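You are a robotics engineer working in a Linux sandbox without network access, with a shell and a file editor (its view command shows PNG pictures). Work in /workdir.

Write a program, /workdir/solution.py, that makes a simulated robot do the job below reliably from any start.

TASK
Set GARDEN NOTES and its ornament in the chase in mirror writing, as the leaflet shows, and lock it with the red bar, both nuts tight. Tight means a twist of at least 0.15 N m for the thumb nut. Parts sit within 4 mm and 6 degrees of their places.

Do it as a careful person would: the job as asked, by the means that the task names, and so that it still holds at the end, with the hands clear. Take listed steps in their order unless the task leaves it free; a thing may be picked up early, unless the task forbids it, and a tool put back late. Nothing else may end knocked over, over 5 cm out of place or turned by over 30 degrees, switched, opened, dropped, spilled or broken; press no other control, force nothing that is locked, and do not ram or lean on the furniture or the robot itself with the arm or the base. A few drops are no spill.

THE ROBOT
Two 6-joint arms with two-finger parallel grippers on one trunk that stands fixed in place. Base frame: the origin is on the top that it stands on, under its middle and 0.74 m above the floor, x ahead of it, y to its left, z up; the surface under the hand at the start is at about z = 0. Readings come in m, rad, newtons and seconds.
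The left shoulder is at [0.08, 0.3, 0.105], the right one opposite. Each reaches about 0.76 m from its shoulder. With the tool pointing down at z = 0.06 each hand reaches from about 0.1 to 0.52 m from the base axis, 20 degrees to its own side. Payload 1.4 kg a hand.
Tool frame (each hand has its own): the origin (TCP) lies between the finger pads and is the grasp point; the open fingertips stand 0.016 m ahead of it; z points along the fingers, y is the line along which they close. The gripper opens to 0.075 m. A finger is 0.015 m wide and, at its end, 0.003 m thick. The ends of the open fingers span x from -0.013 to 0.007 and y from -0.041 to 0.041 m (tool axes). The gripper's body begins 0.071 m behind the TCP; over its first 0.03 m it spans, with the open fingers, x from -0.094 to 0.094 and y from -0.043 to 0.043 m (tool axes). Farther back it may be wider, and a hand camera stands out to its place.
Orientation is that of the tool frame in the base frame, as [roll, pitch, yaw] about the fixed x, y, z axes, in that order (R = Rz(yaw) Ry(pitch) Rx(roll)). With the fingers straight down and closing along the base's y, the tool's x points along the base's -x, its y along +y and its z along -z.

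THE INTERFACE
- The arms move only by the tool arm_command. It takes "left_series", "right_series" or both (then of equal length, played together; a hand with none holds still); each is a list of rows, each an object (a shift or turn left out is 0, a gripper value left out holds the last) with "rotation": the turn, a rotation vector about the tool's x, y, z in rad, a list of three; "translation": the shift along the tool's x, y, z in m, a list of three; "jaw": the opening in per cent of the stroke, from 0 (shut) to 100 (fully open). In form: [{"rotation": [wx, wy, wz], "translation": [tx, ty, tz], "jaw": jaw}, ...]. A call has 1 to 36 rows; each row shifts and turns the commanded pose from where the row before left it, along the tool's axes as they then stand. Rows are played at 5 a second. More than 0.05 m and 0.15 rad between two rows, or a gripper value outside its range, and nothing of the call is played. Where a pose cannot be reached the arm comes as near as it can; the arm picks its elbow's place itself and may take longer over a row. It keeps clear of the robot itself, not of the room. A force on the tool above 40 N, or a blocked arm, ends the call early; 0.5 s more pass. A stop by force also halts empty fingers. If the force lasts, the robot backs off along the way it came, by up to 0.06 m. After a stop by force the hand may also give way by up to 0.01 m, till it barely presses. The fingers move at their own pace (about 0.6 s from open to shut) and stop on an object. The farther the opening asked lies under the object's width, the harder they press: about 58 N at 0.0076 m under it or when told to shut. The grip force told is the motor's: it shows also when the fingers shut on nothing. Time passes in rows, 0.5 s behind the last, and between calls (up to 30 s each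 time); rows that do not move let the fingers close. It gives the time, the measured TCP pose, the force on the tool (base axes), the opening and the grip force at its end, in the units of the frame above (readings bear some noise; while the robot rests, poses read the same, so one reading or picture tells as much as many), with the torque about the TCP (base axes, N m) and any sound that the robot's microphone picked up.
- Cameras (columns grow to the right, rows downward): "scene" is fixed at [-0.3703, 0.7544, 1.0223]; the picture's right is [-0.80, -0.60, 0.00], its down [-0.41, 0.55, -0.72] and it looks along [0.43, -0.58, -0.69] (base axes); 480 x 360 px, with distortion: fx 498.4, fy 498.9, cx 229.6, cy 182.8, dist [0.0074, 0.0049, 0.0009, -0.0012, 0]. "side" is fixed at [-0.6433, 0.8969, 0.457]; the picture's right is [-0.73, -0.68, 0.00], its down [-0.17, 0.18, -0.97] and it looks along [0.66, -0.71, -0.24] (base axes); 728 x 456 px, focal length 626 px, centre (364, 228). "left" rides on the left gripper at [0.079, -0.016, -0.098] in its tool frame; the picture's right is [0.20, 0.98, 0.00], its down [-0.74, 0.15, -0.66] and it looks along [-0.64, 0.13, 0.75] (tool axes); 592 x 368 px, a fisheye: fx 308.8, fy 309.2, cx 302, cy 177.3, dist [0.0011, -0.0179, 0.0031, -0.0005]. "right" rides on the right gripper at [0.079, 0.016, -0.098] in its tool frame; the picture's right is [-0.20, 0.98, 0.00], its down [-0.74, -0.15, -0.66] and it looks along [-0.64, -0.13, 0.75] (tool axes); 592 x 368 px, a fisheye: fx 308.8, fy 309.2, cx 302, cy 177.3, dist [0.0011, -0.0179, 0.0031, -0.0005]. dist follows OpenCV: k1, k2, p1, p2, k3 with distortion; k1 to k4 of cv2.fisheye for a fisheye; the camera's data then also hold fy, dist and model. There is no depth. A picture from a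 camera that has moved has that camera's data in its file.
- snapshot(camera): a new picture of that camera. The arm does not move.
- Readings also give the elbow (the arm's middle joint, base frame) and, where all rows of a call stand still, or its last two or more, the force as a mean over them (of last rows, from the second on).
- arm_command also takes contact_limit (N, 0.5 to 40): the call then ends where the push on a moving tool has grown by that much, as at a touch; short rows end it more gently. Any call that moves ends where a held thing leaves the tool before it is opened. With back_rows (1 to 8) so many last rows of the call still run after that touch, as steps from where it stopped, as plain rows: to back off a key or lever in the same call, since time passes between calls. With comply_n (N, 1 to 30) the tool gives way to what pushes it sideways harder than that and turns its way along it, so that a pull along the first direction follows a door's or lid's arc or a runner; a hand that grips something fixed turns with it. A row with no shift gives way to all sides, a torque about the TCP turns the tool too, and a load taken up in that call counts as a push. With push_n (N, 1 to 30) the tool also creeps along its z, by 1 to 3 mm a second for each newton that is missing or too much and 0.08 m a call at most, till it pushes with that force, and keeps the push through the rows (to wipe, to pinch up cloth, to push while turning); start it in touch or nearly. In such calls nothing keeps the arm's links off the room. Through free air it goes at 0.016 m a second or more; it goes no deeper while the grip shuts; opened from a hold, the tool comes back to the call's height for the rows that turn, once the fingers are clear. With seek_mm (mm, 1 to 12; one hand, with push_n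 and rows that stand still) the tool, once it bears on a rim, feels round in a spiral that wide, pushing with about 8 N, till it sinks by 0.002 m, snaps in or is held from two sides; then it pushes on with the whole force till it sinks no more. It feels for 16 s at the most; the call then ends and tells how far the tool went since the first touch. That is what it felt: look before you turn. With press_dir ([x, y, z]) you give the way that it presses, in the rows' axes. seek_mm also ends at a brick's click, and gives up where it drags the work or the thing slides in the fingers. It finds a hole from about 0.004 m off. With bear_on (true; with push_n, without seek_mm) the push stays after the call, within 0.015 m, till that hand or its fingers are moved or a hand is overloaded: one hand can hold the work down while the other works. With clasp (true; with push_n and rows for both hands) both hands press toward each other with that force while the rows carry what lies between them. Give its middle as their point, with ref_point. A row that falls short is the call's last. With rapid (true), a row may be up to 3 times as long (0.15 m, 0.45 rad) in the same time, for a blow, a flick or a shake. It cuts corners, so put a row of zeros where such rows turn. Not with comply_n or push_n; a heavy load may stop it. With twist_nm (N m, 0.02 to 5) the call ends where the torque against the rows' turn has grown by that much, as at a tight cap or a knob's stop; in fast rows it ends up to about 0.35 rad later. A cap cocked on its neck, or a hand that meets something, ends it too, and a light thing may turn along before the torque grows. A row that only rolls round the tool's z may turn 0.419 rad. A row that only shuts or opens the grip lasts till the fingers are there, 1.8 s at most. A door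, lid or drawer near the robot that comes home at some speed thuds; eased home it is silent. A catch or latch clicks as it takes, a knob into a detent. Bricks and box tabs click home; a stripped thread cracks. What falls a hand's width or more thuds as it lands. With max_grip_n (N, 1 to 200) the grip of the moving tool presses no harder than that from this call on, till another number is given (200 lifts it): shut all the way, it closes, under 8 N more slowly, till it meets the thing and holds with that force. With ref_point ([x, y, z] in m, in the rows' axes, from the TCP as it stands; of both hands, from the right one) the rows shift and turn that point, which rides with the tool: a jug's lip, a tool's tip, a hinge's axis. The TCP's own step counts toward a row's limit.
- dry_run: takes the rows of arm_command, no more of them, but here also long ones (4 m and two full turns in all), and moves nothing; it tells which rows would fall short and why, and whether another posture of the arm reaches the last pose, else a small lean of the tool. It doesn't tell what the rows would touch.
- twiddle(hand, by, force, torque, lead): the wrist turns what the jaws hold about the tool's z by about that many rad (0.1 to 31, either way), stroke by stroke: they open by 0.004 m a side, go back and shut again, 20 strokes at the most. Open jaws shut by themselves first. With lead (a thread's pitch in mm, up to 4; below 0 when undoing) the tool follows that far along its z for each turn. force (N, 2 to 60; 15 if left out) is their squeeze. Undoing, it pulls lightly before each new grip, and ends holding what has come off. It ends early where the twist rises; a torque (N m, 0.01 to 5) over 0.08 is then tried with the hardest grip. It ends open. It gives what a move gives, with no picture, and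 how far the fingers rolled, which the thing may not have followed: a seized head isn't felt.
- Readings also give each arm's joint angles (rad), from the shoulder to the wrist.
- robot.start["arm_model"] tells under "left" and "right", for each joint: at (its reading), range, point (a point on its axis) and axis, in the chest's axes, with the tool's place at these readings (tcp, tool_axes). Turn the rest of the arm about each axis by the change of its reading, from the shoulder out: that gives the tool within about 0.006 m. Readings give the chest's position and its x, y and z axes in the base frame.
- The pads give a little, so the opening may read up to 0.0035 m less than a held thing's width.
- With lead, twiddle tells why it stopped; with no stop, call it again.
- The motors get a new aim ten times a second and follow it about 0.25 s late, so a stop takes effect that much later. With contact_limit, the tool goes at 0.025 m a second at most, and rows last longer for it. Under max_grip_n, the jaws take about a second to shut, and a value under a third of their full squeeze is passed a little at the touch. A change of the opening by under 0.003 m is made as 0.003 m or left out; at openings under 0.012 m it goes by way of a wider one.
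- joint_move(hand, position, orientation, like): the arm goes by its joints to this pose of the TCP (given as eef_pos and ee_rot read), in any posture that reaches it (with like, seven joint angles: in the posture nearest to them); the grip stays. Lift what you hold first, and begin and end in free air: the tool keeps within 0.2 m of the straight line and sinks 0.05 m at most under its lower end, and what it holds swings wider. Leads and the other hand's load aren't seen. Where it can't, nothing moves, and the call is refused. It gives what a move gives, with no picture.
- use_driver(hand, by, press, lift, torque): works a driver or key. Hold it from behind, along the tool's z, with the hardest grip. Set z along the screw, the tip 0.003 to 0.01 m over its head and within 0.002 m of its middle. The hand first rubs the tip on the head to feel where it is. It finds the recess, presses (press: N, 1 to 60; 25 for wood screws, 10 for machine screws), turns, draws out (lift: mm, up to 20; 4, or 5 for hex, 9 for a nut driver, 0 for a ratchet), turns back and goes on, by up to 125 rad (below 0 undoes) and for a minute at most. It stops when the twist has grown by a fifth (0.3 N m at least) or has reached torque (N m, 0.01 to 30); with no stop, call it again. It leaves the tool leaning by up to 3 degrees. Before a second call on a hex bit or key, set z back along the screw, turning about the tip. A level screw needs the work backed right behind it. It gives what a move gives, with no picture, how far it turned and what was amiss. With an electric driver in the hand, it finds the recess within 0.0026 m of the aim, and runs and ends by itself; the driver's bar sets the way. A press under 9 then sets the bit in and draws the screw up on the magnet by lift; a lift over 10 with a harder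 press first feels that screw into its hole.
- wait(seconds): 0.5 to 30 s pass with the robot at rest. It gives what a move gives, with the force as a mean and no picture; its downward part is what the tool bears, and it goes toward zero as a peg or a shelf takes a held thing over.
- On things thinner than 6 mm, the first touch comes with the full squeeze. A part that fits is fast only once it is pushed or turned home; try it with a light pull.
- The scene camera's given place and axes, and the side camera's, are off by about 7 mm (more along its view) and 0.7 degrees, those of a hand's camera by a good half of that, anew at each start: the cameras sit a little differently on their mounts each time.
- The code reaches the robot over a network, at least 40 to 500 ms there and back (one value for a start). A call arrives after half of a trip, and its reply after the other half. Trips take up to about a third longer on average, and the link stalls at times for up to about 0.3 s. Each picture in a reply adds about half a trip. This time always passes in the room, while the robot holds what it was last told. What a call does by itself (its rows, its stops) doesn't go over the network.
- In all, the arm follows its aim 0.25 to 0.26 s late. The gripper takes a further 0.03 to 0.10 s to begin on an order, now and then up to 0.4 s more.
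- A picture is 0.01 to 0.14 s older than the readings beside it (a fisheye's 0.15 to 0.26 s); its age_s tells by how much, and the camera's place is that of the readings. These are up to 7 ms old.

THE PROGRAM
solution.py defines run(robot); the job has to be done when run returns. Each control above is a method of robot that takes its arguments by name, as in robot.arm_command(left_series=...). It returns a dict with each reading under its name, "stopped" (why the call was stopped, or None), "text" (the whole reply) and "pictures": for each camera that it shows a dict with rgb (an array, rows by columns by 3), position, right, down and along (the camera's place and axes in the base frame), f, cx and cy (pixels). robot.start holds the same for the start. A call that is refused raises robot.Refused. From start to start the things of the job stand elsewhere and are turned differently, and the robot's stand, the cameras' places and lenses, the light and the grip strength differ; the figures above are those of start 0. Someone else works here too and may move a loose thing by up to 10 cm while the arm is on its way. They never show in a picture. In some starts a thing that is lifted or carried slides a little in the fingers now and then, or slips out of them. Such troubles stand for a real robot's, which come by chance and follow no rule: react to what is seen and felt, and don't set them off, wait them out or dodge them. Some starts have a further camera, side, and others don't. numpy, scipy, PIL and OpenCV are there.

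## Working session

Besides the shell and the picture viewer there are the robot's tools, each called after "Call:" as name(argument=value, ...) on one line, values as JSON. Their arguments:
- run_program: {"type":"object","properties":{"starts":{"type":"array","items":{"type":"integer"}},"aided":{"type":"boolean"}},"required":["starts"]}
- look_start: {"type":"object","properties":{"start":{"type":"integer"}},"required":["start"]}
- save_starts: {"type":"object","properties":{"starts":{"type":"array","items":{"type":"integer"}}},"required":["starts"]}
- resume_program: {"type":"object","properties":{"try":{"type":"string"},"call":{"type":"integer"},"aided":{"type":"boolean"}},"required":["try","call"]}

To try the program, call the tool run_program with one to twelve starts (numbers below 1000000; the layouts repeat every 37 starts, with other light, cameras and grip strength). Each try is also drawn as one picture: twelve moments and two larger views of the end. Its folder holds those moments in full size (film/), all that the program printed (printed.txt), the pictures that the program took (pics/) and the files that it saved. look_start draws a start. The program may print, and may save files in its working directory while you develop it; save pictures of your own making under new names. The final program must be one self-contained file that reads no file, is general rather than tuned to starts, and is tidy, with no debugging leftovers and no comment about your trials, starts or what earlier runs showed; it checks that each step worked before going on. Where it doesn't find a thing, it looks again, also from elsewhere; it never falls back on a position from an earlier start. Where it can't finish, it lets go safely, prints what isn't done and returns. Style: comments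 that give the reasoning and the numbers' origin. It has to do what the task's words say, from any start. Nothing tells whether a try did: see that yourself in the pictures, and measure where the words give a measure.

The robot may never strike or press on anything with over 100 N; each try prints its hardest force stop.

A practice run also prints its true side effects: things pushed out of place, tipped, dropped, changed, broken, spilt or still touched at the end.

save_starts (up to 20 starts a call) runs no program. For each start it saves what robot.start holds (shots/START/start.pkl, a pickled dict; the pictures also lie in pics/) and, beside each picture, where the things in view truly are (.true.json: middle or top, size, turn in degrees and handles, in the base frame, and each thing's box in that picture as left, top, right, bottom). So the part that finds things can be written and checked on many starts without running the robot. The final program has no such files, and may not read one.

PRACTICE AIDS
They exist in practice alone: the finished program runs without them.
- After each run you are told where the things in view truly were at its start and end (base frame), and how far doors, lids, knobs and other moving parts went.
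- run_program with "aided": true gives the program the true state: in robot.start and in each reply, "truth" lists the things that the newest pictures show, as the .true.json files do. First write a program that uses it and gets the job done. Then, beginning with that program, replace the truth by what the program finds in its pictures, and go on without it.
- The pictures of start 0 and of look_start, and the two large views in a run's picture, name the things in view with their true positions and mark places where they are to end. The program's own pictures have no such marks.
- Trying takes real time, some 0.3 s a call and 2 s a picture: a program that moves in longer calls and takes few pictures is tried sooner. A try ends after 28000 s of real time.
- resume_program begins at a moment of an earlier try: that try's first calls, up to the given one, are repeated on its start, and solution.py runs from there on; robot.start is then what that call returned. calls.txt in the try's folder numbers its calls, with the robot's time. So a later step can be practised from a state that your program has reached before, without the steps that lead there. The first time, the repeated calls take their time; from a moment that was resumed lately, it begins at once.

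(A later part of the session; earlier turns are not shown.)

```bash
cd /workdir; cat src/j_plan.py src/a_head.py
```

```text
# ---------------------------------------------------------------- planning

# Parts are carried with their feet this high, which clears the type in the chase (31 mm).
CARRY = 0.045
# The jaws open by this much more than a part's width.
OPENING = 0.012
# In the points that risks are counted in below: what setting a part down and taking it anew costs, and what is too much.
REGRASP = 3
TOO_RISKY = 35
# How high the fingertips stay over a part's foot (mm): over the sticks for a block, on the knurled head for a nut.
TIP_HEIGHT = dict.fromkeys(WIDTH, 14) | dict(stick=5, bar=3, nut=6)
# The ways to try round an arm's foot, each with its points: drawn in or out, bowed off the wall, turning early or late.
WAYS = sorted((6 * abs(dip) + 6 * bow + 1 - end + begin, dip, bow, begin, end) for dip in (0, 0.05, 0.1, 0.16, -0.06)
              for bow in (0, 0.07) for begin, end in ((0, 1), (0, 0.65), (0.35, 1), (0.25, 0.75)))
# The camera post at the base's origin, as balls.
POST = np.array([(0, 0, z, 0.05 if z < 0.1 else 0.03) for z in np.arange(0, 0.5, 0.03)])

Grip = namedtuple("Grip", "pose span quarter tilt slide lean")
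Move = namedtuple("Move", "cost arm thing symmetry grip spot")


def grip_on(kind, quarter, tilt, slide, lean):
    """The tool's pose on a part: turned by so many quarters, tilted about the closing line, slid off the middle.

    With a lean to the side, the jaws rock the part up on an edge. The upper finger must still meet it, so they go lower."""
    # Tilted, a corner of the fingertip (7 mm from its middle) comes lowest.
    height = (TIP_HEIGHT[kind] * (0.6 if lean else 1) + 7 * abs(np.sin(tilt))) * MM
    pose = turn(Z, quarter * np.pi / 2) @ shift(slide, 0, height) @ turn(Y, tilt) @ DOWN @ shift(z=-TIP)
    return Grip(pose, 2 * SHAPES[kind][0].high[X if quarter % 2 else Y], quarter, tilt, slide, lean)


@functools.cache
def grips_on(kind, leans=(0,)):
    quarters = range(4) if kind in WIDTH else [0] if kind == "nut" else [0, 2]
    return [grip_on(kind, quarter, tilt * DEG, slide, lean * DEG) for quarter in quarters for lean in leans
            for tilt in (*range(-32, 33, 8), 36, 40) for slide in ((0, -0.05, 0.05) if kind in LONG else [0])]


def awkwardness(grip):
    return (grip.tilt / (20 * DEG)) ** 2 + 0.5 * (grip.quarter % 2) + 2 * bool(grip.slide) + 4 * bool(grip.lean)


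def symmetries(kind):
    return [turn(Z, angle) for angle in np.arange(0, 6.2, max(PERIOD[kind], 30 * DEG))]


@functools.cache
def finger_points(opening):
    """Points on the outer faces of the fingers' lower 38 mm."""
    sections = finger_corners(opening)[:, 1:5, 2:]
    edges = np.concatenate([np.linspace(sections[:, i], sections[:, i + 1], 4)[:-1] for i in range(3)])
    return np.linspace(edges[:, :, 0], edges[:, :, 1], 6).reshape(-1, 3)


@functools.cache
def body_points(opening, sign):
    """Points on the rest of the hand (mm), as the side camera shows it: the fingers' roots, the rail and the camera."""
    half = opening / MM / 2
    slabs = [((-58, 7), 0, half + 21, [-44]), ((-88, -40, 7), 0, half + 26, [-62]),
             ((-94, -59, -24, 12), 0, 43, [-71, -101]), ((68, 105), 16 * sign, 14, [-92, -124])]
    return np.array([(x, middle + y, z) for xs, middle, wide, zs in slabs
                     for x in xs for y in np.linspace(-wide, wide, 5) for z in zs]) * MM


def outline_points(kind):
    corners = footprint(kind)
    return np.linspace(corners, np.roll(corners, 1, 0), 4 if length(corners[0]) < 0.04 else 12).reshape(-1, 3)


def gap(balls, others):
    return (length(balls[:, None, :3] - others[:, :3]) - balls[:, None, 3] - others[:, 3]).min()


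def posture(heading, shoulder, side, lean):
    """The hand high over the table, turned to a side (1, -1 or 0). Its camera looks outward, or with a lean down."""
    return np.array([heading, shoulder, 1.63 - shoulder, 1.5, -side * lean, side * 90 * DEG])


PARKED = np.array([0, -0.6, 2.05, 1.5, 0, 0])


class Room:
    """What a hand has to keep clear of, as the scene now stands, and the ways to move a part through it."""

    def __init__(self, scene, moving=None):
        self.scene, self.wall = scene, scene.wall()
        boxes = [(thing.pose, prism.low, prism.high) for thing in scene.things for prism in SHAPES[thing.kind]
                 if thing is not moving and thing.parent not in scene.arms and prism.material != HOLE]
        boxes += [(raised(arm.foot, -0.105), [-0.04, -0.1, 0], [0.04, 0.1, 0.008]) for arm in scene.arms]
        self.backs = np.array([inverse(pose) for pose, _, _ in boxes])
        self.low, self.high = (np.array([box[i] for box in boxes])[:, None] for i in (1, 2))
        # The leaflet and other things stand round the parts. No picture tells how tall they are, so the
        # hand keeps over the area that the parts were spread on, or near the robot, as far as it can.
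        self.area = cv2.morphologyEx(np.pad(scene.used, 30), cv2.MORPH_CLOSE, disc(0.14))[30:-30, 30:-30]
        home = (GRID[..., X] < 0.2) & (np.abs(GRID[..., Y]) < 0.4)
        self.outside = cv2.distanceTransform(np.uint8((self.area == 0) & ~home), cv2.DIST_L2, 5) * CELL
        self.parked = {arm: np.vstack([POST] + [a.balls(PARKED) for a in scene.arms if a is not arm]) for arm in scene.arms}

    def clearance(self, points):
        local = points @ self.backs[:, :3, :3].transpose(0, 2, 1) + self.backs[:, None, :3, 3]
        return np.maximum(self.low - local, local - self.high).max(2).min()

    def straying(self, points):
        """How far points go beyond the parts' area. The higher they are, the farther they may, as the leaflet leans
        back; high up, the room over the arms' start is free as well."""
        aloft = (points[:, Z] > 0.15) & (points[:, X] < 0.45) & (np.abs(points[:, Y]) < 0.42)
        beyond = on_map(self.outside, points, 1).ravel() - 0.3 * np.clip(points[:, Z] - 0.04, 0, 0.12)
        return (beyond * ~aloft).max()

    def risk(self, arm, joints, opening, points, margin=0.014):
        """Points for a posture: for the hand's body or the given points nearing parts or straying, for anything
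        coming within margin of the wall, and for nearing the robot."""
        tool, balls = arm.tool_at(joints), arm.balls(joints)
        body = body_points(round(opening, 3), arm.sign)
        to_self = arm.own_gap(joints, np.vstack([body, points]))
        body, points = apply(tool, body), apply(tool, points)
        # The body is 0.13 m from the fingertips, where 3 degrees make 7 mm.
        to_parts = min(self.clearance(body) - 0.007, self.clearance(points))
        points = np.vstack([body, points])
        to_wall = min(points[:, Y].min(), (balls[6:20, Y] - balls[6:20, 3]).min()) - self.wall
        lacks = np.array([(0.005 - to_parts) / 0.002, (self.straying(points) - 0.02) / 0.025, 3.5 * (1 - to_wall / margin),
                          (0.014 - to_self) / 0.004, (0.02 - gap(balls[6:], self.parked[arm])) / 0.015])
        return np.sum(np.maximum(0, lacks) ** 2)

    def cost(self, arm, tool, opening, fingers=True, rise=CARRY):
        """Points for working at a pose and rising from it."""
        joints = arm.joints_for(tool)
        if leeway(joints).min() < 0.04:
            return np.inf
        # Up there the pose need not be exact.
        spare = np.minimum(leeway(joints), leeway(arm.joints_for(raised(tool, rise))) + 0.05)
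        if spare.min() < 0.04:
            return np.inf
        strain = (max(0, 0.2 - spare.min()) / 0.12) ** 2 + (max(0, 0.6 - spare[2]) / 0.25) ** 2
        strain += 8 * sum(np.abs(tool - barred).max() < 0.05 for barred in arm.barred)
        return strain + self.risk(arm, joints, opening, finger_points(round(opening, 3)) if fingers else [(0, 0, -0.07)])

    def way(self, arm, tool):
        """The postures of the safest arc to a pose. On the move the hand strays from its way, so it keeps a wider margin."""
        points = finger_points(round(arm.width, 3))[:24]
        if arm.held:
            points = np.vstack([points, apply(arm.held.local, outline_points(arm.held.kind))])
        floor = min(apply(pose, points)[:, Z].min() for pose in (arm.pose, tool))
        least, best = np.inf, None
        for cost, *shape in WAYS:
            if cost < least:
                postures = arm.arc(tool, points, *shape)
                for joints in postures[:-1]:
                    if cost < least:
                        sag = max(0, floor - apply(arm.tool_at(joints), points)[:, Z].min())
                        cost += 0.3 * self.risk(arm, joints, arm.width, points, 0.03) + (sag / 0.01) ** 2
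                if cost < least:
                    least, best = cost, postures
        return best

    def taking(self, arm, kind, pose, grip):
        """The least cost of this grip on a part, and the part's turn that goes with it: a symmetry and the lean."""
        edge = turn(Z, grip.quarter * np.pi / 2) @ shift(y=-np.sign(grip.lean) * grip.span / 2)
        turns = [same @ edge @ turn(X, grip.lean) @ inverse(edge) for same in symmetries(kind)]
        costs = [self.cost(arm, pose @ turned @ grip.pose, grip.span + OPENING) for turned in turns]
        return min(costs) + awkwardness(grip), turns[np.argmin(costs)]

    def spots(self, kind, start, end):
        """Free places on the table for a part, each with the detour by it, the shortest first."""
        free = (self.area > 0) & (cv2.erode(self.scene.bare, disc(0.02)) >= 0) & (length(GRID[..., :2]) > 0.11)
        places = GRID[::2, ::2][free[::2, ::2]]
        detours = length(places - start[:3, 3]) + length(places - end[:3, 3])
        outline, free = outline_points(kind), np.float32(free)
        for index in np.argsort(detours):
            for angle in np.arange(0, 6.2 if kind != "nut" else 0.1, 30 * DEG):
                spot = shift(*places[index]) @ turn(Z, angle)
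                points = apply(spot, outline) + [0, 0, 0.004]
                if self.clearance(points) > 0.018 and on_map(free, points).min() > 0.5 and np.abs(spot - start).max() > 0.02:
                    yield spot, 3 * detours[index]

    def setting_down(self, arm, spot, grip):
        return self.cost(arm, spot @ grip.pose, grip.span + OPENING)

    def next_move(self, thing, finals, goal, banned):
        """The best move of a part: to its goal, or first to a spot where it lies better or the other hand gets it.

        finals: (cost, arm, grip) for each way of setting it in at the goal."""
        takes = {}
        for leans in (0,), (-13, 13):
            if all(move.cost > 4 for move in takes.values()):
                for arm, grip in itertools.product(self.scene.arms, grips_on(thing.kind, leans)):
                    cost, turned = self.taking(arm, thing.kind, thing.pose, grip)
                    key = arm, *grip[2:]
                    takes[key] = Move(cost + sum(dread(key, failed) for failed in banned), arm, thing, turned, grip, None)
        moves = [move._replace(cost=move.cost + cost) for cost, arm, grip in finals for move in [takes[arm, *grip[2:]]]]
        best = min(moves, key=lambda move: move.cost, default=Move(np.inf, *[None] * 5))
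        firsts = few_best(takes.values(), lambda move: (move.cost, move.arm, move.grip))
        lasts = few_best(finals, lambda final: (final[0] + awkwardness(final[2]), *final[1:]))
        if not firsts or not lasts:
            return best
        least = REGRASP + firsts[0].cost + min(cost for cost, _, _ in lasts) - 3 * length((thing.pose - goal)[:3, 3])
        for spot, detour in self.spots(thing.kind, thing.pose, goal):
            if least + detour + 0.5 > best.cost:
                break
            first = min((move._replace(cost=move.cost + self.setting_down(move.arm, spot, move.grip), spot=spot)
                         for move in firsts), key=lambda move: move.cost)
            total = first.cost + REGRASP + detour - 3 * length((thing.pose - goal)[:3, 3])
            if total < best.cost:
                total += min(cost + self.taking(arm, thing.kind, spot, grip)[0] for cost, arm, grip in lasts)
            if total < best.cost:
                best = first._replace(cost=total)
        return best


def dread(way, failed):
    """Points for a way of taking (arm, quarter, tilt, slide, lean) that is like one which has failed."""
    return 0.7 * (way[0] is failed[0]) + 1.2 * (way[:2] == failed[:2]) + 1.5 * (way == failed)


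def few_best(entries, describe):
    """The cheapest entry for each arm and way round, upright or tilted, if it is within 3 points of the best."""
    chosen, entries = {}, sorted(entries, key=lambda entry: describe(entry)[0])
    for entry in entries:
        cost, arm, grip = describe(entry)
        if cost < describe(entries[0])[0] + 3:
            chosen.setdefault((arm, grip.quarter, np.sign(grip.tilt)), entry)
    return list(chosen.values())[:6]


"""Set GARDEN NOTES and its leaf in the chase in mirror writing and lock it with the red bar.

The hands lie centimetres and degrees from where they are read, while a row of type has 2 mm of play.
So every hand picture is matched against models of the parts, and one filter learns from it both where
the parts are and how each arm errs. The last millimetre is left to the walls and the neighbours.

Lengths are in m and angles in rad, except in tables marked mm. A pose is a 4 x 4 matrix.
"""
import functools
import itertools
from collections import namedtuple

import cv2
import numpy as np
from scipy.spatial.transform import Rotation

MM = 1e-3
DEG = np.pi / 180
X, Y, Z = range(3)


class Trouble(Exception):
    """A step has not worked."""


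# ---------------------------------------------------------------- poses

def shift(x=0.0, y=0.0, z=0.0):
    pose = np.eye(4)
    pose[:3, 3] = x, y, z
    return pose


def turn(axis, angle):
    pose = np.eye(4)
    i, j = (axis + 1) % 3, (axis + 2) % 3
    pose[i, i] = pose[j, j] = np.cos(angle)
    pose[j, i] = np.sin(angle)
    pose[i, j] = -pose[j, i]
    return pose


def pose_of(step):
    """The pose for a shift and a rotation vector."""
    pose = shift(*step[:3])
    pose[:3, :3] = cv2.Rodrigues(np.array(step[3:], float))[0]
    return pose


def step_of(pose):
    """The shift and the rotation vector of a pose."""
    return np.r_[pose[:3, 3], Rotation.from_matrix(pose[:3, :3]).as_rotvec()]


def inverse(pose):
    back = np.eye(4)
    back[:3, :3] = pose[:3, :3].T
    back[:3, 3] = -pose[:3, 3] @ pose[:3, :3]
    return back


def apply(pose, points):
    return points @ pose[:3, :3].T + pose[:3, 3]


def yaw_of(pose):
    return np.arctan2(pose[1, 0], pose[0, 0])


def level(pose, height):
    """The pose of a part that is let go there and comes to lie flat."""
    return shift(*pose[:2, 3], height) @ turn(Z, yaw_of(pose))


def wrap(angle, period=2 * np.pi):
    return (angle + period / 2) % period - period / 2


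def length(vectors):
    return np.linalg.norm(vectors, axis=-1)
```

```bash
cd /workdir; cat src/f_world.py src/c_parts.py; cat dev/xlib.py dev/build.sh
```

```text
# ---------------------------------------------------------------- tracking

def lying(place, angle):
    """The uncertainty of a part that lies flat."""
    return np.array([place, place, 0.0002, 0.003, 0.003, angle])


def sliding(place, angle):
    """The uncertainty that a push along the table adds."""
    return np.array([place, place, 0, 0, 0, angle])


class Thing:
    """A part, with its pose in the frame of what carries it: the table (None), the chase or a hand."""

    def __init__(self, kind, local, parent=None):
        self.kind, self.local, self.parent = kind, local, parent
        self.shown, self.support, self.best, self.votes = 0, 0.0, 0.0, 0.0
        self.seen_from = []
        self.outline = sum(len(prism.outline) for prism in SHAPES[kind] if prism.material != WOOD)

    @property
    def pose(self):
        return self.local if self.parent is None else self.parent.pose @ self.local

    def nudge(self, step):
        self.local = self.local @ pose_of(step)

    @property
    def confirmed(self):
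        """Did the last picture show enough of its outline, and where the model has it?"""
        return self.shown >= 12 and self.support > (0.5 if self.sure else 0.68)

    @property
    def sure(self):
        """Seen from two places 4 cm apart, and once clearly. True parts mostly show 0.8 to 0.95 of their outline,
        chance likenesses in the leaflet or in other things up to 0.74."""
        return bool(self.best > 0.78 and length(np.ptp(self.seen_from, axis=0)) > 0.04)


def carry_over(pose):
    """Turns a small step of a frame into the step of another frame that is fixed to it at this pose."""
    back = pose[:3, :3].T
    return np.block([[back, back @ np.cross(pose[:3, 3], np.eye(3))], [np.zeros((3, 3)), back]])


def cast(things, poses, rays):
    """For rays from the camera, with the things' poses in its frame: reach, material and index of what is met."""
    reach, material, owner = np.full(len(rays), np.inf), np.full(len(rays), TABLE), np.full(len(rays), -1)
    for index, (thing, pose) in enumerate(zip(things, poses)):
        eye, local = inverse(pose)[:3, 3], rays @ pose[:3, :3] + 1e-12
        size = length(SHAPES[thing.kind][0].high) + 0.003
        k = np.flatnonzero(eye @ eye - (local @ eye) ** 2 < size ** 2)
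        for prism in SHAPES[thing.kind] if len(k) else ():
            met = prism.hit(eye, local[k])
            nearer = met < reach[k]
            reach[k[nearer]], material[k[nearer]], owner[k[nearer]] = met[nearer], prism.material, index
    return reach, material, owner


class Edges:
    """The points of the things' outlines that a picture should show, and what it shows there."""

    def __init__(self, view, things, poses, reach, blur=INK_BLUR):
        rows = []
        for index, (thing, pose) in enumerate(zip(things, poses)):
            for prism in SHAPES[thing.kind]:
                points, tangents, quarters = prism.silhouette(inverse(pose)[:3, 3])
                labels = np.tile((index, prism.material), (len(points), 1))
                rows.append(np.c_[apply(pose, points), tangents @ pose[:3, :3].T, labels, quarters])
        rows = np.vstack(rows)
        pixels, normals = view.edge_pixels(rows[:, :3], rows[:, 3:6])
        k = np.flatnonzero(View.pick(view.hidden, pixels[:, None] + [[-3], [3]] * normals[:, None], 1).max(1) == 0)
        probes = np.vstack([pixels[k] + d * normals[k] for d in (-1.5, 1.5)])
        depth, material, met = (a.reshape(2, -1) for a in cast(things, poses, view.rays(probes)))
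        owner, inside, quarter = rows[k, 6:].astype(int).T
        contrasts = CONTRAST[inside, material[1]]
        clear = (met[0] == owner) & (material[0] == inside) & contrasts.any(1) & (depth.min(0) > length(rows[k, :3]) - 0.015)
        k = k[clear]
        self.points, self.pixels, self.normals = rows[k, :3], pixels[k], normals[k]
        self.owner, self.quarter, self.inky = owner[clear], quarter[clear], inside[clear] == INK
        self.offsets = self.steepness = np.zeros(0)
        if len(k):
            self.offsets, self.steepness = view.find_edges(self.pixels, self.normals, contrasts[clear], reach)
        self.offsets = self.offsets + blur * self.inky
        self.weights = edge_weights(self.offsets, self.steepness, reach)
        self.slopes = view.slopes(self.points, self.normals)

    def support(self, index):
        """How well a thing's outline is found, from 0 to 1: in all, and on each of its sides that shows.

        An edge may be 1.2 pixels off, or 0.6 mm where that is more."""
        own = self.owner == index
        allowed = np.maximum(1.2, 0.0006 * length(self.slopes[own]))
        fit = np.exp(-(self.offsets[own] / allowed) ** 2) * np.clip(self.steepness[own] / 0.06, 0, 1)
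        sides = {q: fit[self.quarter[own] == q].mean() for q in range(4) if np.sum(self.quarter[own] == q) >= 4}
        return (fit.mean() if sides else 0.0), sides


class World:
    """A Kalman filter over both arms' errors and all parts' poses."""

    def __init__(self, arms):
        self.arms, self.things = list(arms), []
        self.covariance = np.diag(np.concatenate([arm.SPREAD for arm in arms]) ** 2)

    def span(self, node):
        size = len(ArmModel.SPREAD)
        if node in self.arms:
            return np.arange(size) + size * self.arms.index(node)
        return np.arange(6) + size * len(self.arms) + 6 * self.things.index(node)

    def add(self, thing, spread):
        self.things.append(thing)
        self.covariance = np.pad(self.covariance, (0, 6))
        self.loosen(thing, spread)

    def remove(self, thing):
        span = self.span(thing)
        self.covariance = np.delete(np.delete(self.covariance, span, 0), span, 1)
        self.things.remove(thing)

    def loosen(self, thing, spread):
        span = self.span(thing)
        self.covariance[span, span] += np.square(spread)

    def put(self, thing, parent, local, spread):
        """The thing now rides on parent, and only this is known of its pose."""
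        self.remove(thing)
        thing.parent, thing.local = parent, local
        self.add(thing, spread)

    def turn_round(self, thing):
        thing.local = thing.local @ turn(Z, np.pi)
        signs = np.ones(len(self.covariance))
        signs[self.span(thing)] = -1, -1, 1, -1, -1, 1
        self.covariance *= np.outer(signs, signs)

    def age_slack(self, arm):
        """The slack is forgotten over about 0.3 rad of joint travel, and in part by any move."""
        kept = 0.9 * np.exp(-length(arm.joints - arm.seen_at) / 0.3)
        span = self.span(arm)[arm.SLACK]
        arm.errors[arm.SLACK] *= kept
        self.covariance[span] *= kept
        self.covariance[:, span] *= kept
        self.covariance[span, span] += (1 - kept ** 2) * arm.SPREAD[arm.SLACK] ** 2
        arm.seen_at = arm.joints

    def poses_in(self, arm):
        back = inverse(arm.pose @ arm.mount)
        return [back @ thing.pose for thing in self.things]

    def rows(self, arm, sensitivity, poses, points, slopes, owner):
        """How the pixel measures of points on the things change with the filter's state."""
        rows = np.zeros((len(points), len(self.covariance)))
        for index in np.unique(owner):
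            k, thing = np.flatnonzero(owner == index), self.things[index]
            local = slopes[k] @ poses[index][:3, :3]
            own = np.c_[local, np.cross(apply(inverse(poses[index]), points[k]), local)]
            rows[np.ix_(k, self.span(thing))] = own
            if thing.parent in self.things:
                rows[np.ix_(k, self.span(thing.parent))] = own @ carry_over(thing.local)
            if thing.parent is not arm:
                rows[np.ix_(k, self.span(arm))] = -own @ carry_over(arm.mount @ poses[index]) @ sensitivity
        return rows

    def update(self, arm, view, reaches, sightings=()):
        """Fit arm and things to the picture's edges, from coarse to fine. Sightings (thing, point on it, pixel)
        only lead the fit near enough to begin."""
        if not self.things:
            return
        sensitivity, prior = arm.sensitivity(), np.linalg.inv(self.covariance)
        total, blur = np.zeros(len(prior)), self.span(arm)[arm.BLUR]

        def solve(rows, offsets, weights):
            rows = rows * weights[:, None]
            information = prior + rows.T @ rows
            step = np.linalg.solve(information, rows.T @ (offsets * weights) - prior @ total)
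            total[:] += step
            for node in self.arms + self.things:
                node.nudge(step[self.span(node)])
            return information

        for tolerance in (30, 10, 4, 2) if sightings else ():
            poses = self.poses_in(arm)
            owner = np.repeat([self.things.index(thing) for thing, _, _ in sightings], 2)
            points = np.array([apply(poses[i], point) for i, (_, point, _) in zip(owner[::2], sightings)])
            offsets = np.array([pixel for _, _, pixel in sightings]) - view.project(points)
            points = np.repeat(points, 2, 0)
            slopes = view.slopes(points, np.tile(np.eye(2), (len(sightings), 1)))
            solve(self.rows(arm, sensitivity, poses, points, slopes, owner), offsets.ravel(),
                  np.repeat(1 / np.hypot(1, length(offsets) / tolerance), 2))
        information = prior
        for last, reach in zip([False] * len(reaches) + [True], [*reaches, 2]):
            poses = self.poses_in(arm)
            edges = Edges(view, self.things, poses, reach, INK_BLUR - arm.errors[arm.BLUR])
            for index, thing in enumerate(self.things if reach == 2 else ()):
                thing.shown, (thing.support, sides) = np.sum(edges.owner == index), edges.support(index)
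                ends = [sides[q] for q in (0, 2) if q in sides]
                if ends and thing.kind in ("stick", "bar"):
                    # Misplaced lengthwise, it would still fit along its long sides.
                    thing.support = min(thing.support, 0.2 + 2 * max(ends))
                if last and not thing.confirmed:
                    edges.weights[edges.owner == index] = 0
            rows = self.rows(arm, sensitivity, poses, edges.points, edges.slopes, edges.owner)
            rows[:, blur] = edges.inky
            information = solve(rows, edges.offsets, edges.weights)
        covariance = np.linalg.inv(information)
        self.covariance = (covariance + covariance.T) / 2
        # Errors of the models are the same along an edge, so no picture may settle a part for good.
        view.camera = arm.pose @ arm.mount
        for thing in self.things:
            if thing.confirmed:
                self.loosen(thing, sliding(0.0002, 0.0002 / length(SHAPES[thing.kind][0].high)))
                thing.seen_from.append(view.camera[:3, 3])
                thing.best = max(thing.best, thing.support * (thing.shown > 0.3 * thing.outline))


WIDTH = dict(N=32, E=20, D=26, R=24, A=30, G=27, leaf=35, S=21, T=23, O=29)
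BLOCK_LENGTH, BLOCK_BODY, BLOCK_TOP = 34, 20.4, 23.3
STICK_LENGTH, STICK_WIDTH, STICK_TOP = 160, 21, 12.8
BAR_WIDTH, BAR_TOP, BAR_HOLE = 24, 9.8, 3.4
NUT_RADIUS, NUT_BOSS, NUT_TOP, NUT_HOLE = 11, 3.2, 12, 3.1
# The chase, from its middle: outer half sizes, inner faces of the side and head walls, where the side walls end.
CHASE_X, CHASE_Y, SIDE, HEAD, WALL_END = 91, 85.2, 80.9, 75.1, -56
FLOOR, WALL_TOP = 7.6, 17.2
STUD_X, STUD_Y, STUD_RADIUS, STUD_TOP = 55, -69, 3, 26.6

TABLE, WOOD, INK, STICK, RED, BRASS, PLATE, WALL, HOLE, OTHER = range(10)

# Pictures are balanced so that the table is grey. For each pair of materials (inside an outline, outside it),
# the mix of R, G, B that is higher inside. Mixes of colour, not of brightness, are blind to shadows and gloss.
YELLOWER, BRIGHTER, REDDER = np.array([3, 0, -2.1]), np.array([0.5, 0.5, 0.5]), np.array([1, -1.8, 0.3])
CONTRAST = np.zeros((10, 10, 3))
CONTRAST[(INK, PLATE, WALL), TABLE] = CONTRAST[INK, (WOOD, STICK)] = -YELLOWER
CONTRAST[np.ix_((WOOD, STICK, BRASS), (PLATE, WALL))] = YELLOWER
CONTRAST[np.ix_((INK, WALL), (PLATE,))] = -BRIGHTER
CONTRAST[STICK, TABLE] = 3.3, -3.7, 0
CONTRAST[RED, (TABLE, PLATE)] = REDDER
CONTRAST[RED, STICK] = 0.5, -2.5, 1.5
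CONTRAST[BRASS, TABLE] = 0.5, 0.8, -1.8
CONTRAST[BRASS, RED] = 0, 1.8, -1.5
CONTRAST[HOLE, (RED, BRASS)] = -1.5, 0, 0


def rectangle(x0, x1, y0, y1):
    return np.array([(x1, y1), (x0, y1), (x0, y0), (x1, y0)], float)


def circle(x, y, radius, corners=20):
    angles = np.arange(corners) * 2 * np.pi / corners
    return np.c_[x + radius * np.cos(angles), y + radius * np.sin(angles)]


class Prism:
    """An upright solid of one material, given in mm, with a point every so often along its outline."""

    def __init__(self, loops, foot, top, material, spacing):
        self.loops, self.material = loops, material
        starts = np.vstack(loops)
        sides = np.vstack([np.roll(loop, -1, 0) for loop in loops]) - starts
        self.low, self.high = np.r_[starts.min(0), foot] * MM, np.r_[starts.max(0), top] * MM
        self.plan = None
        if len(starts) > 4:
            self.plan = np.zeros(np.ceil(np.ptp(starts, axis=0) * 5)[::-1].astype(int) + 2, np.uint8)
            cv2.fillPoly(self.plan, [np.int32((loop - starts.min(0)) * 80) for loop in loops], 1, shift=4)
        counts = np.ceil(length(sides) / spacing).astype(int)
        self.side = np.repeat(np.arange(len(starts)), counts)
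        self.share = np.concatenate([(np.arange(n) + 0.5) / n for n in counts])
        self.outline = (starts[self.side] + sides[self.side] * self.share[:, None]) * MM
        self.tangent = (sides / length(sides)[:, None])[self.side]
        self.quarter = np.rint(np.arctan2(*self.tangent.T) / (np.pi / 2)) % 4

    def silhouette(self, eye):
        """Outline points, tangents and quarters: at the foot where the side faces the eye, else at the top.

        The plate's side mirrors the table, so its foot does not show."""
        facing = ((eye[:2] - self.outline) * self.tangent[:, ::-1]) @ [1, -1] > 0
        height = np.where(facing, self.low[Z], self.high[Z])
        k = ~facing if self.material == PLATE else slice(None)
        return np.c_[self.outline, height][k], np.c_[self.tangent, 0 * height][k], self.quarter[k]

    def hit(self, eye, rays):
        """How far each ray runs till it meets the prism."""
        a, b = (self.low - eye) / rays, (self.high - eye) / rays
        enter, leave = np.minimum(a, b).max(1), np.maximum(a, b).min(1)
        reach = np.where((0 < enter) & (enter < leave), enter, np.inf)
        k = np.flatnonzero(reach < np.inf)
        if self.plan is not None and len(k):
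            steps = np.linspace(enter[k], leave[k], 7).T
            cells = np.rint((eye[:2] + steps[..., None] * rays[k, None, :2] - self.low[:2]) * 5000).astype(int)
            reach[k] = np.where(self.plan[cells[..., 1], cells[..., 0]], steps, np.inf).min(1)
        return reach


def make_shapes():
    shapes = {}
    for kind, width in WIDTH.items():
        loops = [np.array([p.split(",") for p in loop.split()], float) for loop in GLYPHS[kind].split("|")]
        body = rectangle(-width / 2, width / 2, -BLOCK_LENGTH / 2, BLOCK_LENGTH / 2)
        shapes[kind] = [Prism([body], 0, BLOCK_BODY, WOOD, 3), Prism(loops, BLOCK_BODY, BLOCK_TOP, INK, 1.5)]
    half = STICK_LENGTH / 2
    shapes["stick"] = [Prism([rectangle(-half, half, -STICK_WIDTH / 2, STICK_WIDTH / 2)], 0, STICK_TOP, STICK, 3)]
    shapes["bar"] = [Prism([rectangle(-half, half, -BAR_WIDTH / 2, BAR_WIDTH / 2)], 0, BAR_TOP, RED, 3)]
    shapes["bar"] += [Prism([circle(x, 0, BAR_HOLE, 12)], BAR_TOP, BAR_TOP + 0.01, HOLE, 3) for x in (-STUD_X, STUD_X)]
    shapes["nut"] = [Prism([circle(0, 0, NUT_RADIUS, 28)], NUT_BOSS, NUT_TOP, BRASS, 3),
                     Prism([circle(0, 0, NUT_HOLE, 12)], NUT_TOP, NUT_TOP + 0.01, HOLE, 3)]
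    walls = [(-CHASE_X, -SIDE, WALL_END, CHASE_Y), (SIDE, CHASE_X, WALL_END, CHASE_Y), (-SIDE, SIDE, HEAD, CHASE_Y)]
    shapes["chase"] = [Prism([rectangle(-CHASE_X, CHASE_X, -CHASE_Y, CHASE_Y)], 0, FLOOR, PLATE, 4)]
    shapes["chase"] += [Prism([rectangle(*wall)], FLOOR, WALL_TOP, WALL, 4) for wall in walls]
    return shapes


SHAPES = make_shapes()
LONG = {"stick", "bar", "chase"}
# The turn after which a part is the same again.
PERIOD = {kind: np.pi if kind in ("N", "O", "stick", "bar") else 2 * np.pi for kind in SHAPES}
PERIOD["nut"] = DEG


LOGF=open('log.txt','a',buffering=1);JOB=[None];PLACE=[None]
_print=print;RT=[0,0,0];T0=time.time()
def note(*a): _print(*a,file=LOGF)
def print(*a): note('!!',*a);_print('[%d]'%JOB[0].scene.robot.n,*a)
def where():
    f=sys._getframe(2);n=[]
    while f and f.f_code.co_name!='run':
        if f.f_code.co_name not in('play','glide','g','look','snapshot','<listcomp>','fill','xfill','xlook'): n.append(f.f_code.co_name)
        f=f.f_back
    return '.'.join(n[:3][::-1])
CAP=6000
class Cap(BaseException): pass
_run=run
def run(robot):
    try: _run(robot)
    except Cap: _print('dev cap')
    note('END t %.0f real %.0f'%(JOB[0].scene.robot.t,time.time()-T0))
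class Log:
    def __init__(s,robot,n=0): s._r=robot;s.n=n;s.start=robot.start;s.Refused=robot.Refused;s.pic=None;s.truth=None;s.t=0
    def __getattr__(s,k):
        f=getattr(s._r,k)
        def g(**kw):
            s.n+=1;t0=time.time()
            if t0-T0>CAP: note('CAP');raise Cap()
            try: r=f(**kw)
            except s.Refused as e: note(s.n,where(),k,'REFUSED',e);raise
            RT[k=='snapshot']+=time.time()-t0;RT[2]+=k=='snapshot'
            if k=='snapshot': s.pic=r['pictures'][kw['camera']];s.truth=r.get('truth');return r
            h=kw.get('hand') or('left' if 'left_series' in kw else 'right');s.t=r['time']
            arm=[a for a in JOB[0].scene.arms if a.name==h][0];old=arm.joints,arm.width;arm.read(r)
            lag=(solve_joints(inverse(arm.foot)@arm.aim)-arm.joints)*1e3
            rel=''
            if PLACE[0] and JOB[0].scene.of_kind('chase'):
                p=inverse(JOB[0].at(PLACE[0]))@(arm.held.pose if arm.held else arm.pose)
                if length(p[:2,3])<.04: rel=('H' if arm.held else 'T')+str(step_of(p)*U6 if arm.held else p[:3,3]*1e3)
            note(s.n,'%.0f'%r['time'],h[0],where(),'' if k=='arm_command' else k,rel,'lag',lag.round().astype(int),'F',np.round(r[h+'_contact_force']).astype(int),'M%.2f'%r[h+'_moment'][2],'w%.1f'%(arm.width*1e3),('STOP '+r['stopped'][:110]) if r['stopped'] else '')
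            if 'push_n' in kw or r['stopped'] or 'short' in r['text']: _print(s.n,r['text'][:1500],file=open('texts.txt','a'))
            arm.joints,arm.width=old
            return r
        return g
_look=Scene.look
def xlook(self,arm,*a,**k):
    before=dumps(self);n0=set(self.things);v=_look(self,arm,*a,**k);R=self.robot
    pic=dict(R.pic);pic['rgb']=cv2.imencode('.png',pic['rgb'])[1]
    pickle.dump(dict(n=R.n,h=arm.name,pic=pic,truth=R.truth,before=before,args=(a,k),tag=where(),after=dumps(self)),open('looks.pkl','ab'))
    s=' '.join('%s%s:%d/%.2f'%(t.kind,'*' if t is arm.held else '' if t in n0 else '+',t.shown,t.support) for t in self.things if t is arm.held or t not in n0 or t.shown>=12 and(t.support<.6 or t.kind=='chase'))
    held='held'+str(step_of(arm.held.local@arm.grip.pose)*U6) if arm.held else ''
    note(R.n,'LOOK',arm.name[0],where(),len(self.things),s,held,'LOST '+' '.join(t.kind for t in n0 if t not in self.things) if n0-set(self.things) else '','wall%.0f'%(self.wall()*1e3) if 'glance' in where() else '')
    return v
Scene.look=xlook
_init=Job.__init__
def xinit(self,robot): JOB[0]=self;_init(self,robot if isinstance(robot,Log) else Log(robot))
Job.__init__=xinit
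_fill=Job.fill
def xfill(self,places):
    place=places[0];R=self.scene.robot;i=[np.allclose(p.pose,place.pose) for p in layout()].index(True);PLACE[0]=place
    open('ck%02d.pkl'%i,'wb').write(dumps((self,R.n),True));note('=====',i,place.kind,'call',R.n,'t %.0f'%R.t,'real %.0f moves %.0f pics %.0f n %d cpu %.0f'%(time.time()-T0,*RT,time.process_time()))
    if LAST<0: raise Trouble('dev stop')
    _fill(self,places);t=self.scene.fixed[-1];note('DONE',i,place.kind,step_of(inverse(self.at(place))@t.pose)*U6,'%d/%.2f'%(t.shown,t.support))
    if i>=LAST: raise Trouble('dev stop')
Job.fill=xfill;LAST=99
_take=Job.take
def take(self,m):
    note('TAKE',m.thing.kind,m.arm.name,m.grip.quarter,round(m.grip.tilt/DEG),'s'*bool(m.grip.slide)+'L'*int(m.symmetry[2,2]<.99),'cost %.1f'%m.cost,m.thing.pose[:2,3]*1e3,'' if m.spot is None else 'spot%s'%(m.spot[:2,3]*1e3));_take(self,m)
Job.take=take
_fm=fit_mount
def fit_mount(arm,views): a=_fm(arm,views);note('mount',arm.name,'%.2f'%a,arm.mount[:3,3]*1e3);return a
def resume(robot,run_dir,i):
    """use as run(): continue from checkpoint i of an earlier try"""
    R=Log(robot);job,R.n=loads(open(f'/workdir/runs/{run_dir}/ck{i:02d}.pkl','rb').read(),R);JOB[0]=job
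    try:
        for j in range(i,18): job.fill(layout()[j:])
    except Trouble as t: print('Stopped',t)
    job.withdraw()
#!/bin/bash
# build.sh -> clean solution.py ; build.sh x [python lines] -> with logging
cd /workdir; cat src/*.py > solution.py
if [ "$1" = x ]; then cat dev/reg.py dev/xlib.py >> solution.py; shift; for l in "$@"; do echo "$l" >> solution.py; done; fi
python3 -m py_compile solution.py && rm -rf __pycache__
```

```bash
cd /workdir; cat src/g_find.py src/d_kin.py; cat dev/S.py | head -80
```

```text
# ---------------------------------------------------------------- finding

def stencils(kind, cell, count, size):
    """Top views of a part at count turns, size mm wide, with cell mm to a pixel."""
    shade = {INK: 1, STICK: 1, RED: 1, PLATE: 0.6, WALL: -1, HOLE: kind == "nut"}
    cells, found = int(size / cell) // 2 * 2 + 1, []
    for angle in np.arange(count) * PERIOD[kind] / count:
        image = np.zeros((cells * 4, cells * 4), np.float32)
        for prism in SHAPES[kind]:
            loops = [loop @ turn(Z, angle)[:2, :2].T * 4 / cell + cells * 2 - 0.5 for loop in prism.loops]
            cv2.fillPoly(image, [np.int32(loop * 8) for loop in loops], float(shade.get(prism.material, 0)), shift=3)
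        image = cv2.GaussianBlur(cv2.resize(image, (cells, cells), interpolation=cv2.INTER_AREA), (0, 0), 0.6)
        # Long parts are cut out with a margin of 12 mm, so that their neighbours don't count.
        x, y, wide, high = cv2.boundingRect(np.uint8(np.abs(image) > 0.3))
        x, y = (max(0, min(a, cells - a - b) - int(12 / cell)) for a, b in ((x, wide), (y, high)))
        found.append((kind, angle, image[y:cells - y, x:cells - x]))
    return found


def inkiness(r, g, b):
    """Wood and table are yellow, ink is not, even where it shines. Only what lies near wood counts."""
    yellow, window = r - 0.7 * b, np.ones((13, 13), np.uint8)
    around = cv2.morphologyEx(yellow, cv2.MORPH_CLOSE, window)
    wood = cv2.blur((r - b) / (r + b + 6), (2, 2)) > 0.1
    return (around - yellow) / (np.abs(around) + 12) * cv2.dilate(np.uint8(wood), window, iterations=2)


def redness(r, g, b):
    return (r - g) / (r + g + 6)


def hollowness(r, g, b):
    """Brass loses its colour where it shines, so a nut is found by its dark hole."""
    around = cv2.morphologyEx(g, cv2.MORPH_CLOSE, np.ones((11, 11), np.uint8))
    return (around - g) / (around + 12)


def coolness(r, g, b):
    return np.clip((b - r) / (b + r + 6) / 0.12, 0, 1) * np.clip(2 * g / np.median(g) - 1.5, -0.6, 0.5)


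# For each family: height and cell (mm) of the top view, the measure, its range on the part, the least correlation,
# the least share in view, and the stencils.
FAMILIES = [
    (22, 1.5, inkiness, (0.2, 1), 0.75, 0.97, [s for k in WIDTH for s in stencils(k, 1.5, round(PERIOD[k] / DEG / 10), 44)]),
    (6, 2.5, redness, (0.06, 0.21), 0.65, 0.7, stencils("stick", 2.5, 45, 185)),
    (5, 2.5, redness, (0.23, 1), 0.65, 0.75, stencils("bar", 2.5, 45, 185)),
    (NUT_TOP, 1, hollowness, (0.25, 1), 0.75, 0.97, stencils("nut", 1, 1, 17)),
    (10, 4, coolness, (0.1, 1), 0.7, 0.6, stencils("chase", 4, 60, 280)),
]


def top_view(view, height, cell, reach=0.3):
    """The picture laid on a level plane round the camera: colours, where they count, and the first cell's place."""
    eye = view.camera[:3, 3]
    steps = np.arange(-reach, reach, cell)
    points = np.stack([*np.meshgrid(steps + eye[X], steps + eye[Y]), np.full((len(steps),) * 2, height)], -1)
    pixels, good = view.shows(points, view.camera)
    x, y, wide, high = cv2.boundingRect(np.uint8(good))
    window = slice(y, y + max(high, 1)), slice(x, x + max(wide, 1))
    return View.pick(view.rgb, pixels[window]), good[window], points[y, x]


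def try_out(view, kind, pose):
    """Fit a lone part to the picture: the share of its outline that is found (the worst side counts
    half), and its pose. A long part may have one end hidden."""
    thing, spread = Thing(kind, inverse(view.camera) @ pose), np.array([0.005, 0.005, 0.01, 0.04, 0.04, 0.15])
    total = np.zeros(6)
    for reach in (8, 5, 3, 2, 2):
        edges = Edges(view, [thing], [thing.local], reach)
        slopes = edges.slopes @ thing.local[:3, :3]
        rows = np.c_[slopes, np.cross(apply(inverse(thing.local), edges.points), slopes)] * edges.weights[:, None]
        step = np.linalg.solve(rows.T @ rows + np.diag(spread ** -2),
                               rows.T @ (edges.offsets * edges.weights) - total / spread ** 2)
        thing.nudge(step)
        total += step
    support, sides = edges.support(0)
    return (support + min(sides.values())) / 2 if len(sides) + (kind in LONG) >= 4 else 0.0, view.camera @ thing.local


def raggedness(view, kind, pose):
    """How unevenly the picture's edges lie along the outline of a block's face; a sharp fit scatters by 0.4 pixels."""
    local = inverse(view.camera) @ try_out(view, kind, pose)[1]
    edges = Edges(view, [Thing(kind, local)], [local], 3)
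    offsets = edges.offsets[edges.inky]
    return np.log1p(((offsets - np.median(offsets)) / 0.4) ** 2).mean() if len(offsets) > 30 else np.nan


def sight(view, kinds):
    """The parts in the picture that are of these kinds or their families: (kind, pose, share of outline found)."""
    found = []
    for height, cell, measure, (least, most), alike, in_view, family in FAMILIES:
        if not any(kind in kinds for kind, _, _ in family):
            continue
        colours, good, origin = top_view(view, height * MM, cell * MM)
        if good.sum() < 100:
            continue
        colours[~good] = np.median(colours[good, 1])
        # What is hidden speaks neither for a part nor against it.
        image = np.float32(np.where(good, measure(*cv2.split(colours)), least / 2))
        # A faint grain keeps the correlation from finding shapes in blank areas.
        grainy = image + np.float32(np.indices(image.shape).sum(0) % 2 * least / 3)
        best = np.zeros(image.shape, np.float32)
        for _, _, stencil in family:
            padded = np.pad(grainy, [(n // 2, n // 2) for n in stencil.shape])
            best = np.maximum(best, cv2.matchTemplate(padded, stencil, cv2.TM_CCOEFF_NORMED))
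        apart = np.ones((min(family[0][2].shape),) * 2, np.uint8)
        for peak in np.argwhere((best > alike) & (best == cv2.dilate(best, apart)))[:, ::-1]:
            guesses = []
            for kind, angle, stencil in family:
                patch = cv2.getRectSubPix(grainy, np.add(stencil.shape[::-1], 4), peak.astype(float))
                _, likeness, _, corner = cv2.minMaxLoc(cv2.matchTemplate(patch, stencil, cv2.TM_CCOEFF_NORMED))
                guesses.append((likeness, kind, angle, peak + corner - 2, stencil))
            guesses.sort(key=lambda guess: -guess[0])
            cells = np.argwhere(guesses[0][4] > 0.55)[:, ::-1] + peak - np.array(guesses[0][4].shape[::-1]) // 2
            values, shown = View.pick(image, cells), View.pick(np.uint8(good), cells) > 0
            if shown.mean() < in_view or not least < np.median(values[shown]) < most:
                continue
            # D, G and O, or S and the leaf either way up, correlate much alike; their outlines tell them apart.
            tried = []
            for likeness, kind, angle, middle, _ in guesses:
                new = all(kind != k or abs(wrap(angle - yaw_of(p), PERIOD[k])) > 40 * DEG for k, p, _ in tried)
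                if new and len(tried) < 4 and likeness > guesses[0][0] - 0.1:
                    share, pose = try_out(view, kind, shift(*(origin[:2] + middle * cell * MM)) @ turn(Z, angle))
                    tried.append((kind, pose, share))
            found += [entry for entry in sorted(tried, key=lambda entry: entry[2])[-1:] if entry[2] > 0.5]
    return found


# ---------------------------------------------------------------- the arms (from robot.start["arm_model"])

AXES = Z, Y, Y, Y, X, Z
LINKS = [shift(0.02, 0, 0), shift(0, 0, 0.264), shift(-0.06, 0, 0.245), shift(0, 0, 0.074), shift(),
         shift(0.044, 0, 0.1663)]
# The elbow is kept from stretching out (0.24), where it would hardly move the hand any more.
LOWEST = np.array([-2.58, -1.535, 0.5, -1.535, -1.535, -2.059])
HIGHEST = np.array([2.58, 2.059, 3.054, 1.535, 1.535, 2.059])
DOWN = turn(Y, np.pi)

# A finger as cross-sections (mm, fitted to its outline in the hand pictures): z, x from and to, y from and to,
# with y counted from the pad.
FINGER = np.array([[16, 0.2, 5.3, 0.3, 0.3], [15.6, -4.5, 6.7, 0.2, 2.7], [1.8, -16.7, 6.7, 0.1, 5.1],
                   [-12, -29.3, 6.8, 0.9, 7.5], [-21.7, -38, 7, 1.5, 11.4], [-43.7, -57.6, 7, 2.8, 20.6],
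                   [-54, -56.6, 7, 2.4, 24.8]]) * MM
TIP = 0.016
STROKE = 0.075


def chain(joints):
    """The frames of the six joints and of the tool, from the arm's foot."""
    frames = [np.eye(4)]
    for axis, angle, link in zip(AXES, joints, LINKS):
        frames.append(frames[-1] @ turn(axis, angle) @ link)
    return frames


def solve_joints(tool):
    """The joint angles for a tool pose from the arm's foot, elbow up, limits aside."""
    wrist = tool[:3, 3] - tool[:3, :3] @ LINKS[5][:3, 3]
    heading = np.arctan2(wrist[Y], wrist[X])
    m = turn(Z, -heading) @ tool
    pitch = np.arctan2(m[0, 2], m[2, 2]) % (2 * np.pi)
    out = np.hypot(wrist[X], wrist[Y]) - LINKS[0][X, 3] - LINKS[3][Z, 3] * np.sin(pitch)
    up = wrist[Z] - LINKS[3][Z, 3] * np.cos(pitch)
    upper, fore, crook = LINKS[1][Z, 3], length(LINKS[2][:3, 3]), np.arctan2(-LINKS[2][X, 3], LINKS[2][Z, 3])
    cosine = max(-1, min(1, (out ** 2 + up ** 2 - upper ** 2 - fore ** 2) / (2 * upper * fore)))
    bend = np.arccos(cosine)
    shoulder = np.arctan2(out, up) - np.arctan2(fore * np.sin(bend), upper + fore * cosine)
    return np.array([heading, shoulder, bend + crook, pitch - shoulder - bend - crook,
                     -np.arcsin(np.clip(m[1, 2], -1, 1)), np.arctan2(m[1, 0], m[1, 1])])


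def leeway(joints):
    """How far each joint is from its nearer limit."""
    return np.minimum(joints - LOWEST, HIGHEST - joints)


def weight_torques(frames):
    """The torques of the links' weights; rough masses will do, as each joint's give is learnt."""
    points = np.array([frame[:3, 3] for frame in frames])
    middles, masses = (points[1:-1] + points[2:]) / 2, np.array([1.5, 1.0, 0.5, 0.4, 0.75])
    torques = np.zeros(6)
    for j in range(1, 6):
        lever = masses[j - 1:] @ (middles[j - 1:] - points[j])
        torques[j] = 9.81 * (lever[X] * frames[j][Y, AXES[j]] - lever[Y] * frames[j][X, AXES[j]])
    return torques


def finger_corners(width):
    """Both fingers' cross-sections in the tool frame: finger, section, corner, xyz."""
    z, x0, x1, y0, y1 = FINGER.T
    return np.array([np.stack([np.c_[x, side * (width / 2 + y), z] for x, y in ((x0, y0), (x1, y0), (x1, y1), (x0, y1))], 1)
                     for side in (-1, 1)])


class ArmModel:
    """Where an arm's hand truly is, for what its motors read."""

    # The errors and how large each may be. The task gives 2 to 6 degrees and some millimetres in all. The slack is
    # what the rest can't explain, and holds only near the posture where it was seen. Blur shifts edges (pixels).
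    OFFSET, GIVE, FOOT, TOOL, SLACK, BLUR = slice(0, 6), slice(6, 12), slice(12, 18), slice(18, 24), slice(24, 30), 30
    SPREAD = np.r_[[0.02] * 3, [0.04] * 3, [0.005] * 3, [0.02] * 3, [0.01] * 5, 0.001,
                   [0.002] * 3, [0.007] * 3, [0.001] * 3, [0.005] * 3, 0.2]

    def __init__(self, name):
        self.name, self.sign = name, 1 if name == "right" else -1
        self.foot = shift(0.06, -0.3 * self.sign, 0.105)
        self.errors = np.zeros(len(self.SPREAD))
        # The camera's nominal place and axes, as the task gives them; the fingers' outline corrects them.
        along = np.array([-0.643, -0.133 * self.sign, 0.754])
        right = np.array([-0.203 * self.sign, 0.979, 0])
        self.mount = shift(0.0787, 0.0162 * self.sign, -0.0981)
        self.mount[:3, :3] = Rotation.from_matrix(np.c_[right, np.cross(along, right), along]).as_matrix()
        self.joints, self.width, self.seen_at = np.zeros(6), STROKE, np.zeros(6)

    def read(self, reply):
        angles = reply[self.name + "_joint angles"]
        self.joints = np.array([self.sign * angles[0], angles[1], angles[3], angles[4],
                                self.sign * (angles[5] - np.pi / 2), self.sign * angles[6]])
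        self.width = reply[self.name + "_gripper_width"]

    def nudge(self, step):
        self.errors = self.errors + step

    def frames_at(self, joints, errors):
        true = joints + errors[self.OFFSET] + errors[self.GIVE] * weight_torques(chain(joints))
        return self.foot @ pose_of(errors[self.FOOT]) @ np.array(chain(true))

    def tool_at(self, joints, errors=None):
        e = self.errors if errors is None else errors
        return self.frames_at(joints, e)[-1] @ pose_of(e[self.TOOL] + e[self.SLACK])

    def joints_for(self, tool):
        """What the motors must read for a true tool pose."""
        e = self.errors
        true = solve_joints(inverse(self.foot @ pose_of(e[self.FOOT])) @ tool @ inverse(pose_of(e[self.TOOL] + e[self.SLACK])))
        joints = true - e[self.OFFSET]
        return joints - e[self.GIVE] * weight_torques(chain(joints))

    @property
    def pose(self):
        return self.tool_at(self.joints)

    def sensitivity(self):
        """How the tool moves, in its own frame, with each error."""
        back = inverse(self.pose)
        return np.array([step_of(back @ self.tool_at(self.joints, self.errors + 1e-5 * e)) * 1e5
                         for e in np.eye(len(self.errors))]).T

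    def own_gap(self, joints, points):
        """How far points of the hand keep from where the robot, going by its motors, won't let them go: round the
        foot's plate, the column and the upper arm. The sizes are fitted to the answers of dry_run, within 8 mm."""
        frames = self.foot @ np.array(chain(joints))
        (foot, shoulder, elbow), points = frames[:3, :3, 3], apply(frames[-1], points)
        plate = length(np.maximum(np.abs(points - foot * [1, 1, 0]) - [0.008, 0.076, 0.044], 0)) - 0.033
        column = length(points[:, None] - np.linspace(foot * [1, 1, 0.2], shoulder, 5)) - 0.042
        return min(plate.min(), column.min(), length(points[:, None] - np.linspace(shoulder, elbow, 14)).min() - 0.03)

    def balls(self, joints):
        """The arm as balls (x, y, z, radius): 6 each for foot, upper arm and forearm, 2 for the wrist, then the hand."""
        frames = self.frames_at(joints, self.errors)
        foot, shoulder, elbow, crook, wrist = frames[:5, :3, 3]
        links = np.linspace([foot * [1, 1, 0.2], shoulder, elbow], [shoulder, elbow, crook], 6, axis=1).reshape(-1, 3)
        hand = np.array([(-44, 0, -115, 45), (-60, 0, -85, 45), (0, 0, -85, 45), (50, 0, -95, 40),
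                         (85, 16 * self.sign, -110, 30), (-25, 30, -50, 35), (-25, -30, -50, 35), (-5, 0, -15, 30)]) * MM
        return np.c_[np.vstack([links, wrist, wrist - 0.06 * frames[4, :3, X], apply(frames[-1], hand[:, :3])]),
                     np.r_[[0.05] * 12, np.linspace(0.062, 0.038, 6), 0.036, 0.039, hand[:, 3]]]


import glob,os
os.environ.setdefault('OMP_NUM_THREADS','1');os.environ.setdefault('OPENBLAS_NUM_THREADS','1')
for f in sorted(glob.glob('/workdir/src/*.py'))+['/workdir/dev/reg.py']: exec(compile(open(f).read(),f,'exec'))
def sheet(ims,n,f='/tmp/m1.png'):
    ims=list(ims)
    while len(ims)%n: ims.append(ims[0]*0)
    cv2.imwrite(f,np.vstack([np.hstack(ims[r:r+n]) for r in range(0,len(ims),n)])[:,:,::-1])
def overlay(rgb,view,things,poses,k=2,gam=1):
    im=cv2.resize((255*(rgb/255.)**gam).astype(np.uint8),None,fx=k,fy=k,interpolation=cv2.INTER_CUBIC)
    e=Edges(view,things,poses,2)
    if len(e.pixels):
        for u,a,b in zip(e.pixels,e.offsets,e.steepness): cv2.circle(im,tuple(np.round((u*k+(k-1)/2)*4).astype(int)),3,(0,255,0) if abs(a)<1 and b>.04 else (0,0,255),-1,shift=2)
    return im
def recs(run,ns=None):
    f=open(f'/workdir/runs/{run}/looks.pkl','rb')
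    while True:
        try: r=pickle.load(f)
        except (EOFError,pickle.UnpicklingError): return
        if ns is None or r['n'] in ns: r['pic']['rgb']=cv2.imdecode(r['pic']['rgb'],1);r['run']=run;yield r
class PicRobot:
    def __init__(s,r): s.r=r
    def snapshot(s,camera): return dict(pictures={camera:s.r['pic']})
def state(r,key='after'):
    sc=loads(r[key],PicRobot(r));arm=sc.arms[r['h']=='left'];return sc,arm
def replay(r):
    sc,arm=state(r,'before');sc.look(arm,*r['args'][0],**r['args'][1]);return sc,arm
def view_of(r,sc,arm): v=View(r['pic']);v.hide_robot(arm,sc.arms);v.camera=arm.pose@arm.mount;return v
def draw(r,k=1.5,gam=.8,label=True,st=None,dots=True):
    sc,a=st or state(r);v=view_of(r,sc,a);ps=sc.poses_in(a)
    im=overlay(r['pic']['rgb'],v,sc.things,ps,k,gam) if sc.things and dots else cv2.resize((255*(r['pic']['rgb']/255.)**gam).astype(np.uint8),None,fx=k,fy=k,interpolation=cv2.INTER_CUBIC)
    for t,p in zip(sc.things,ps):
        if label and t.shown: cv2.putText(im,'%s %.2f'%(t.kind,t.support),tuple(int(z) for z in v.project(p[:3,3])*k+[-20,22]),0,.4,(200,0,200),1,cv2.LINE_AA)
    cv2.putText(im,'%s %d %s'%(r['run'],r['n'],r['tag']),(4,14),0,.45,(255,255,0),1,cv2.LINE_AA)
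    return im
```

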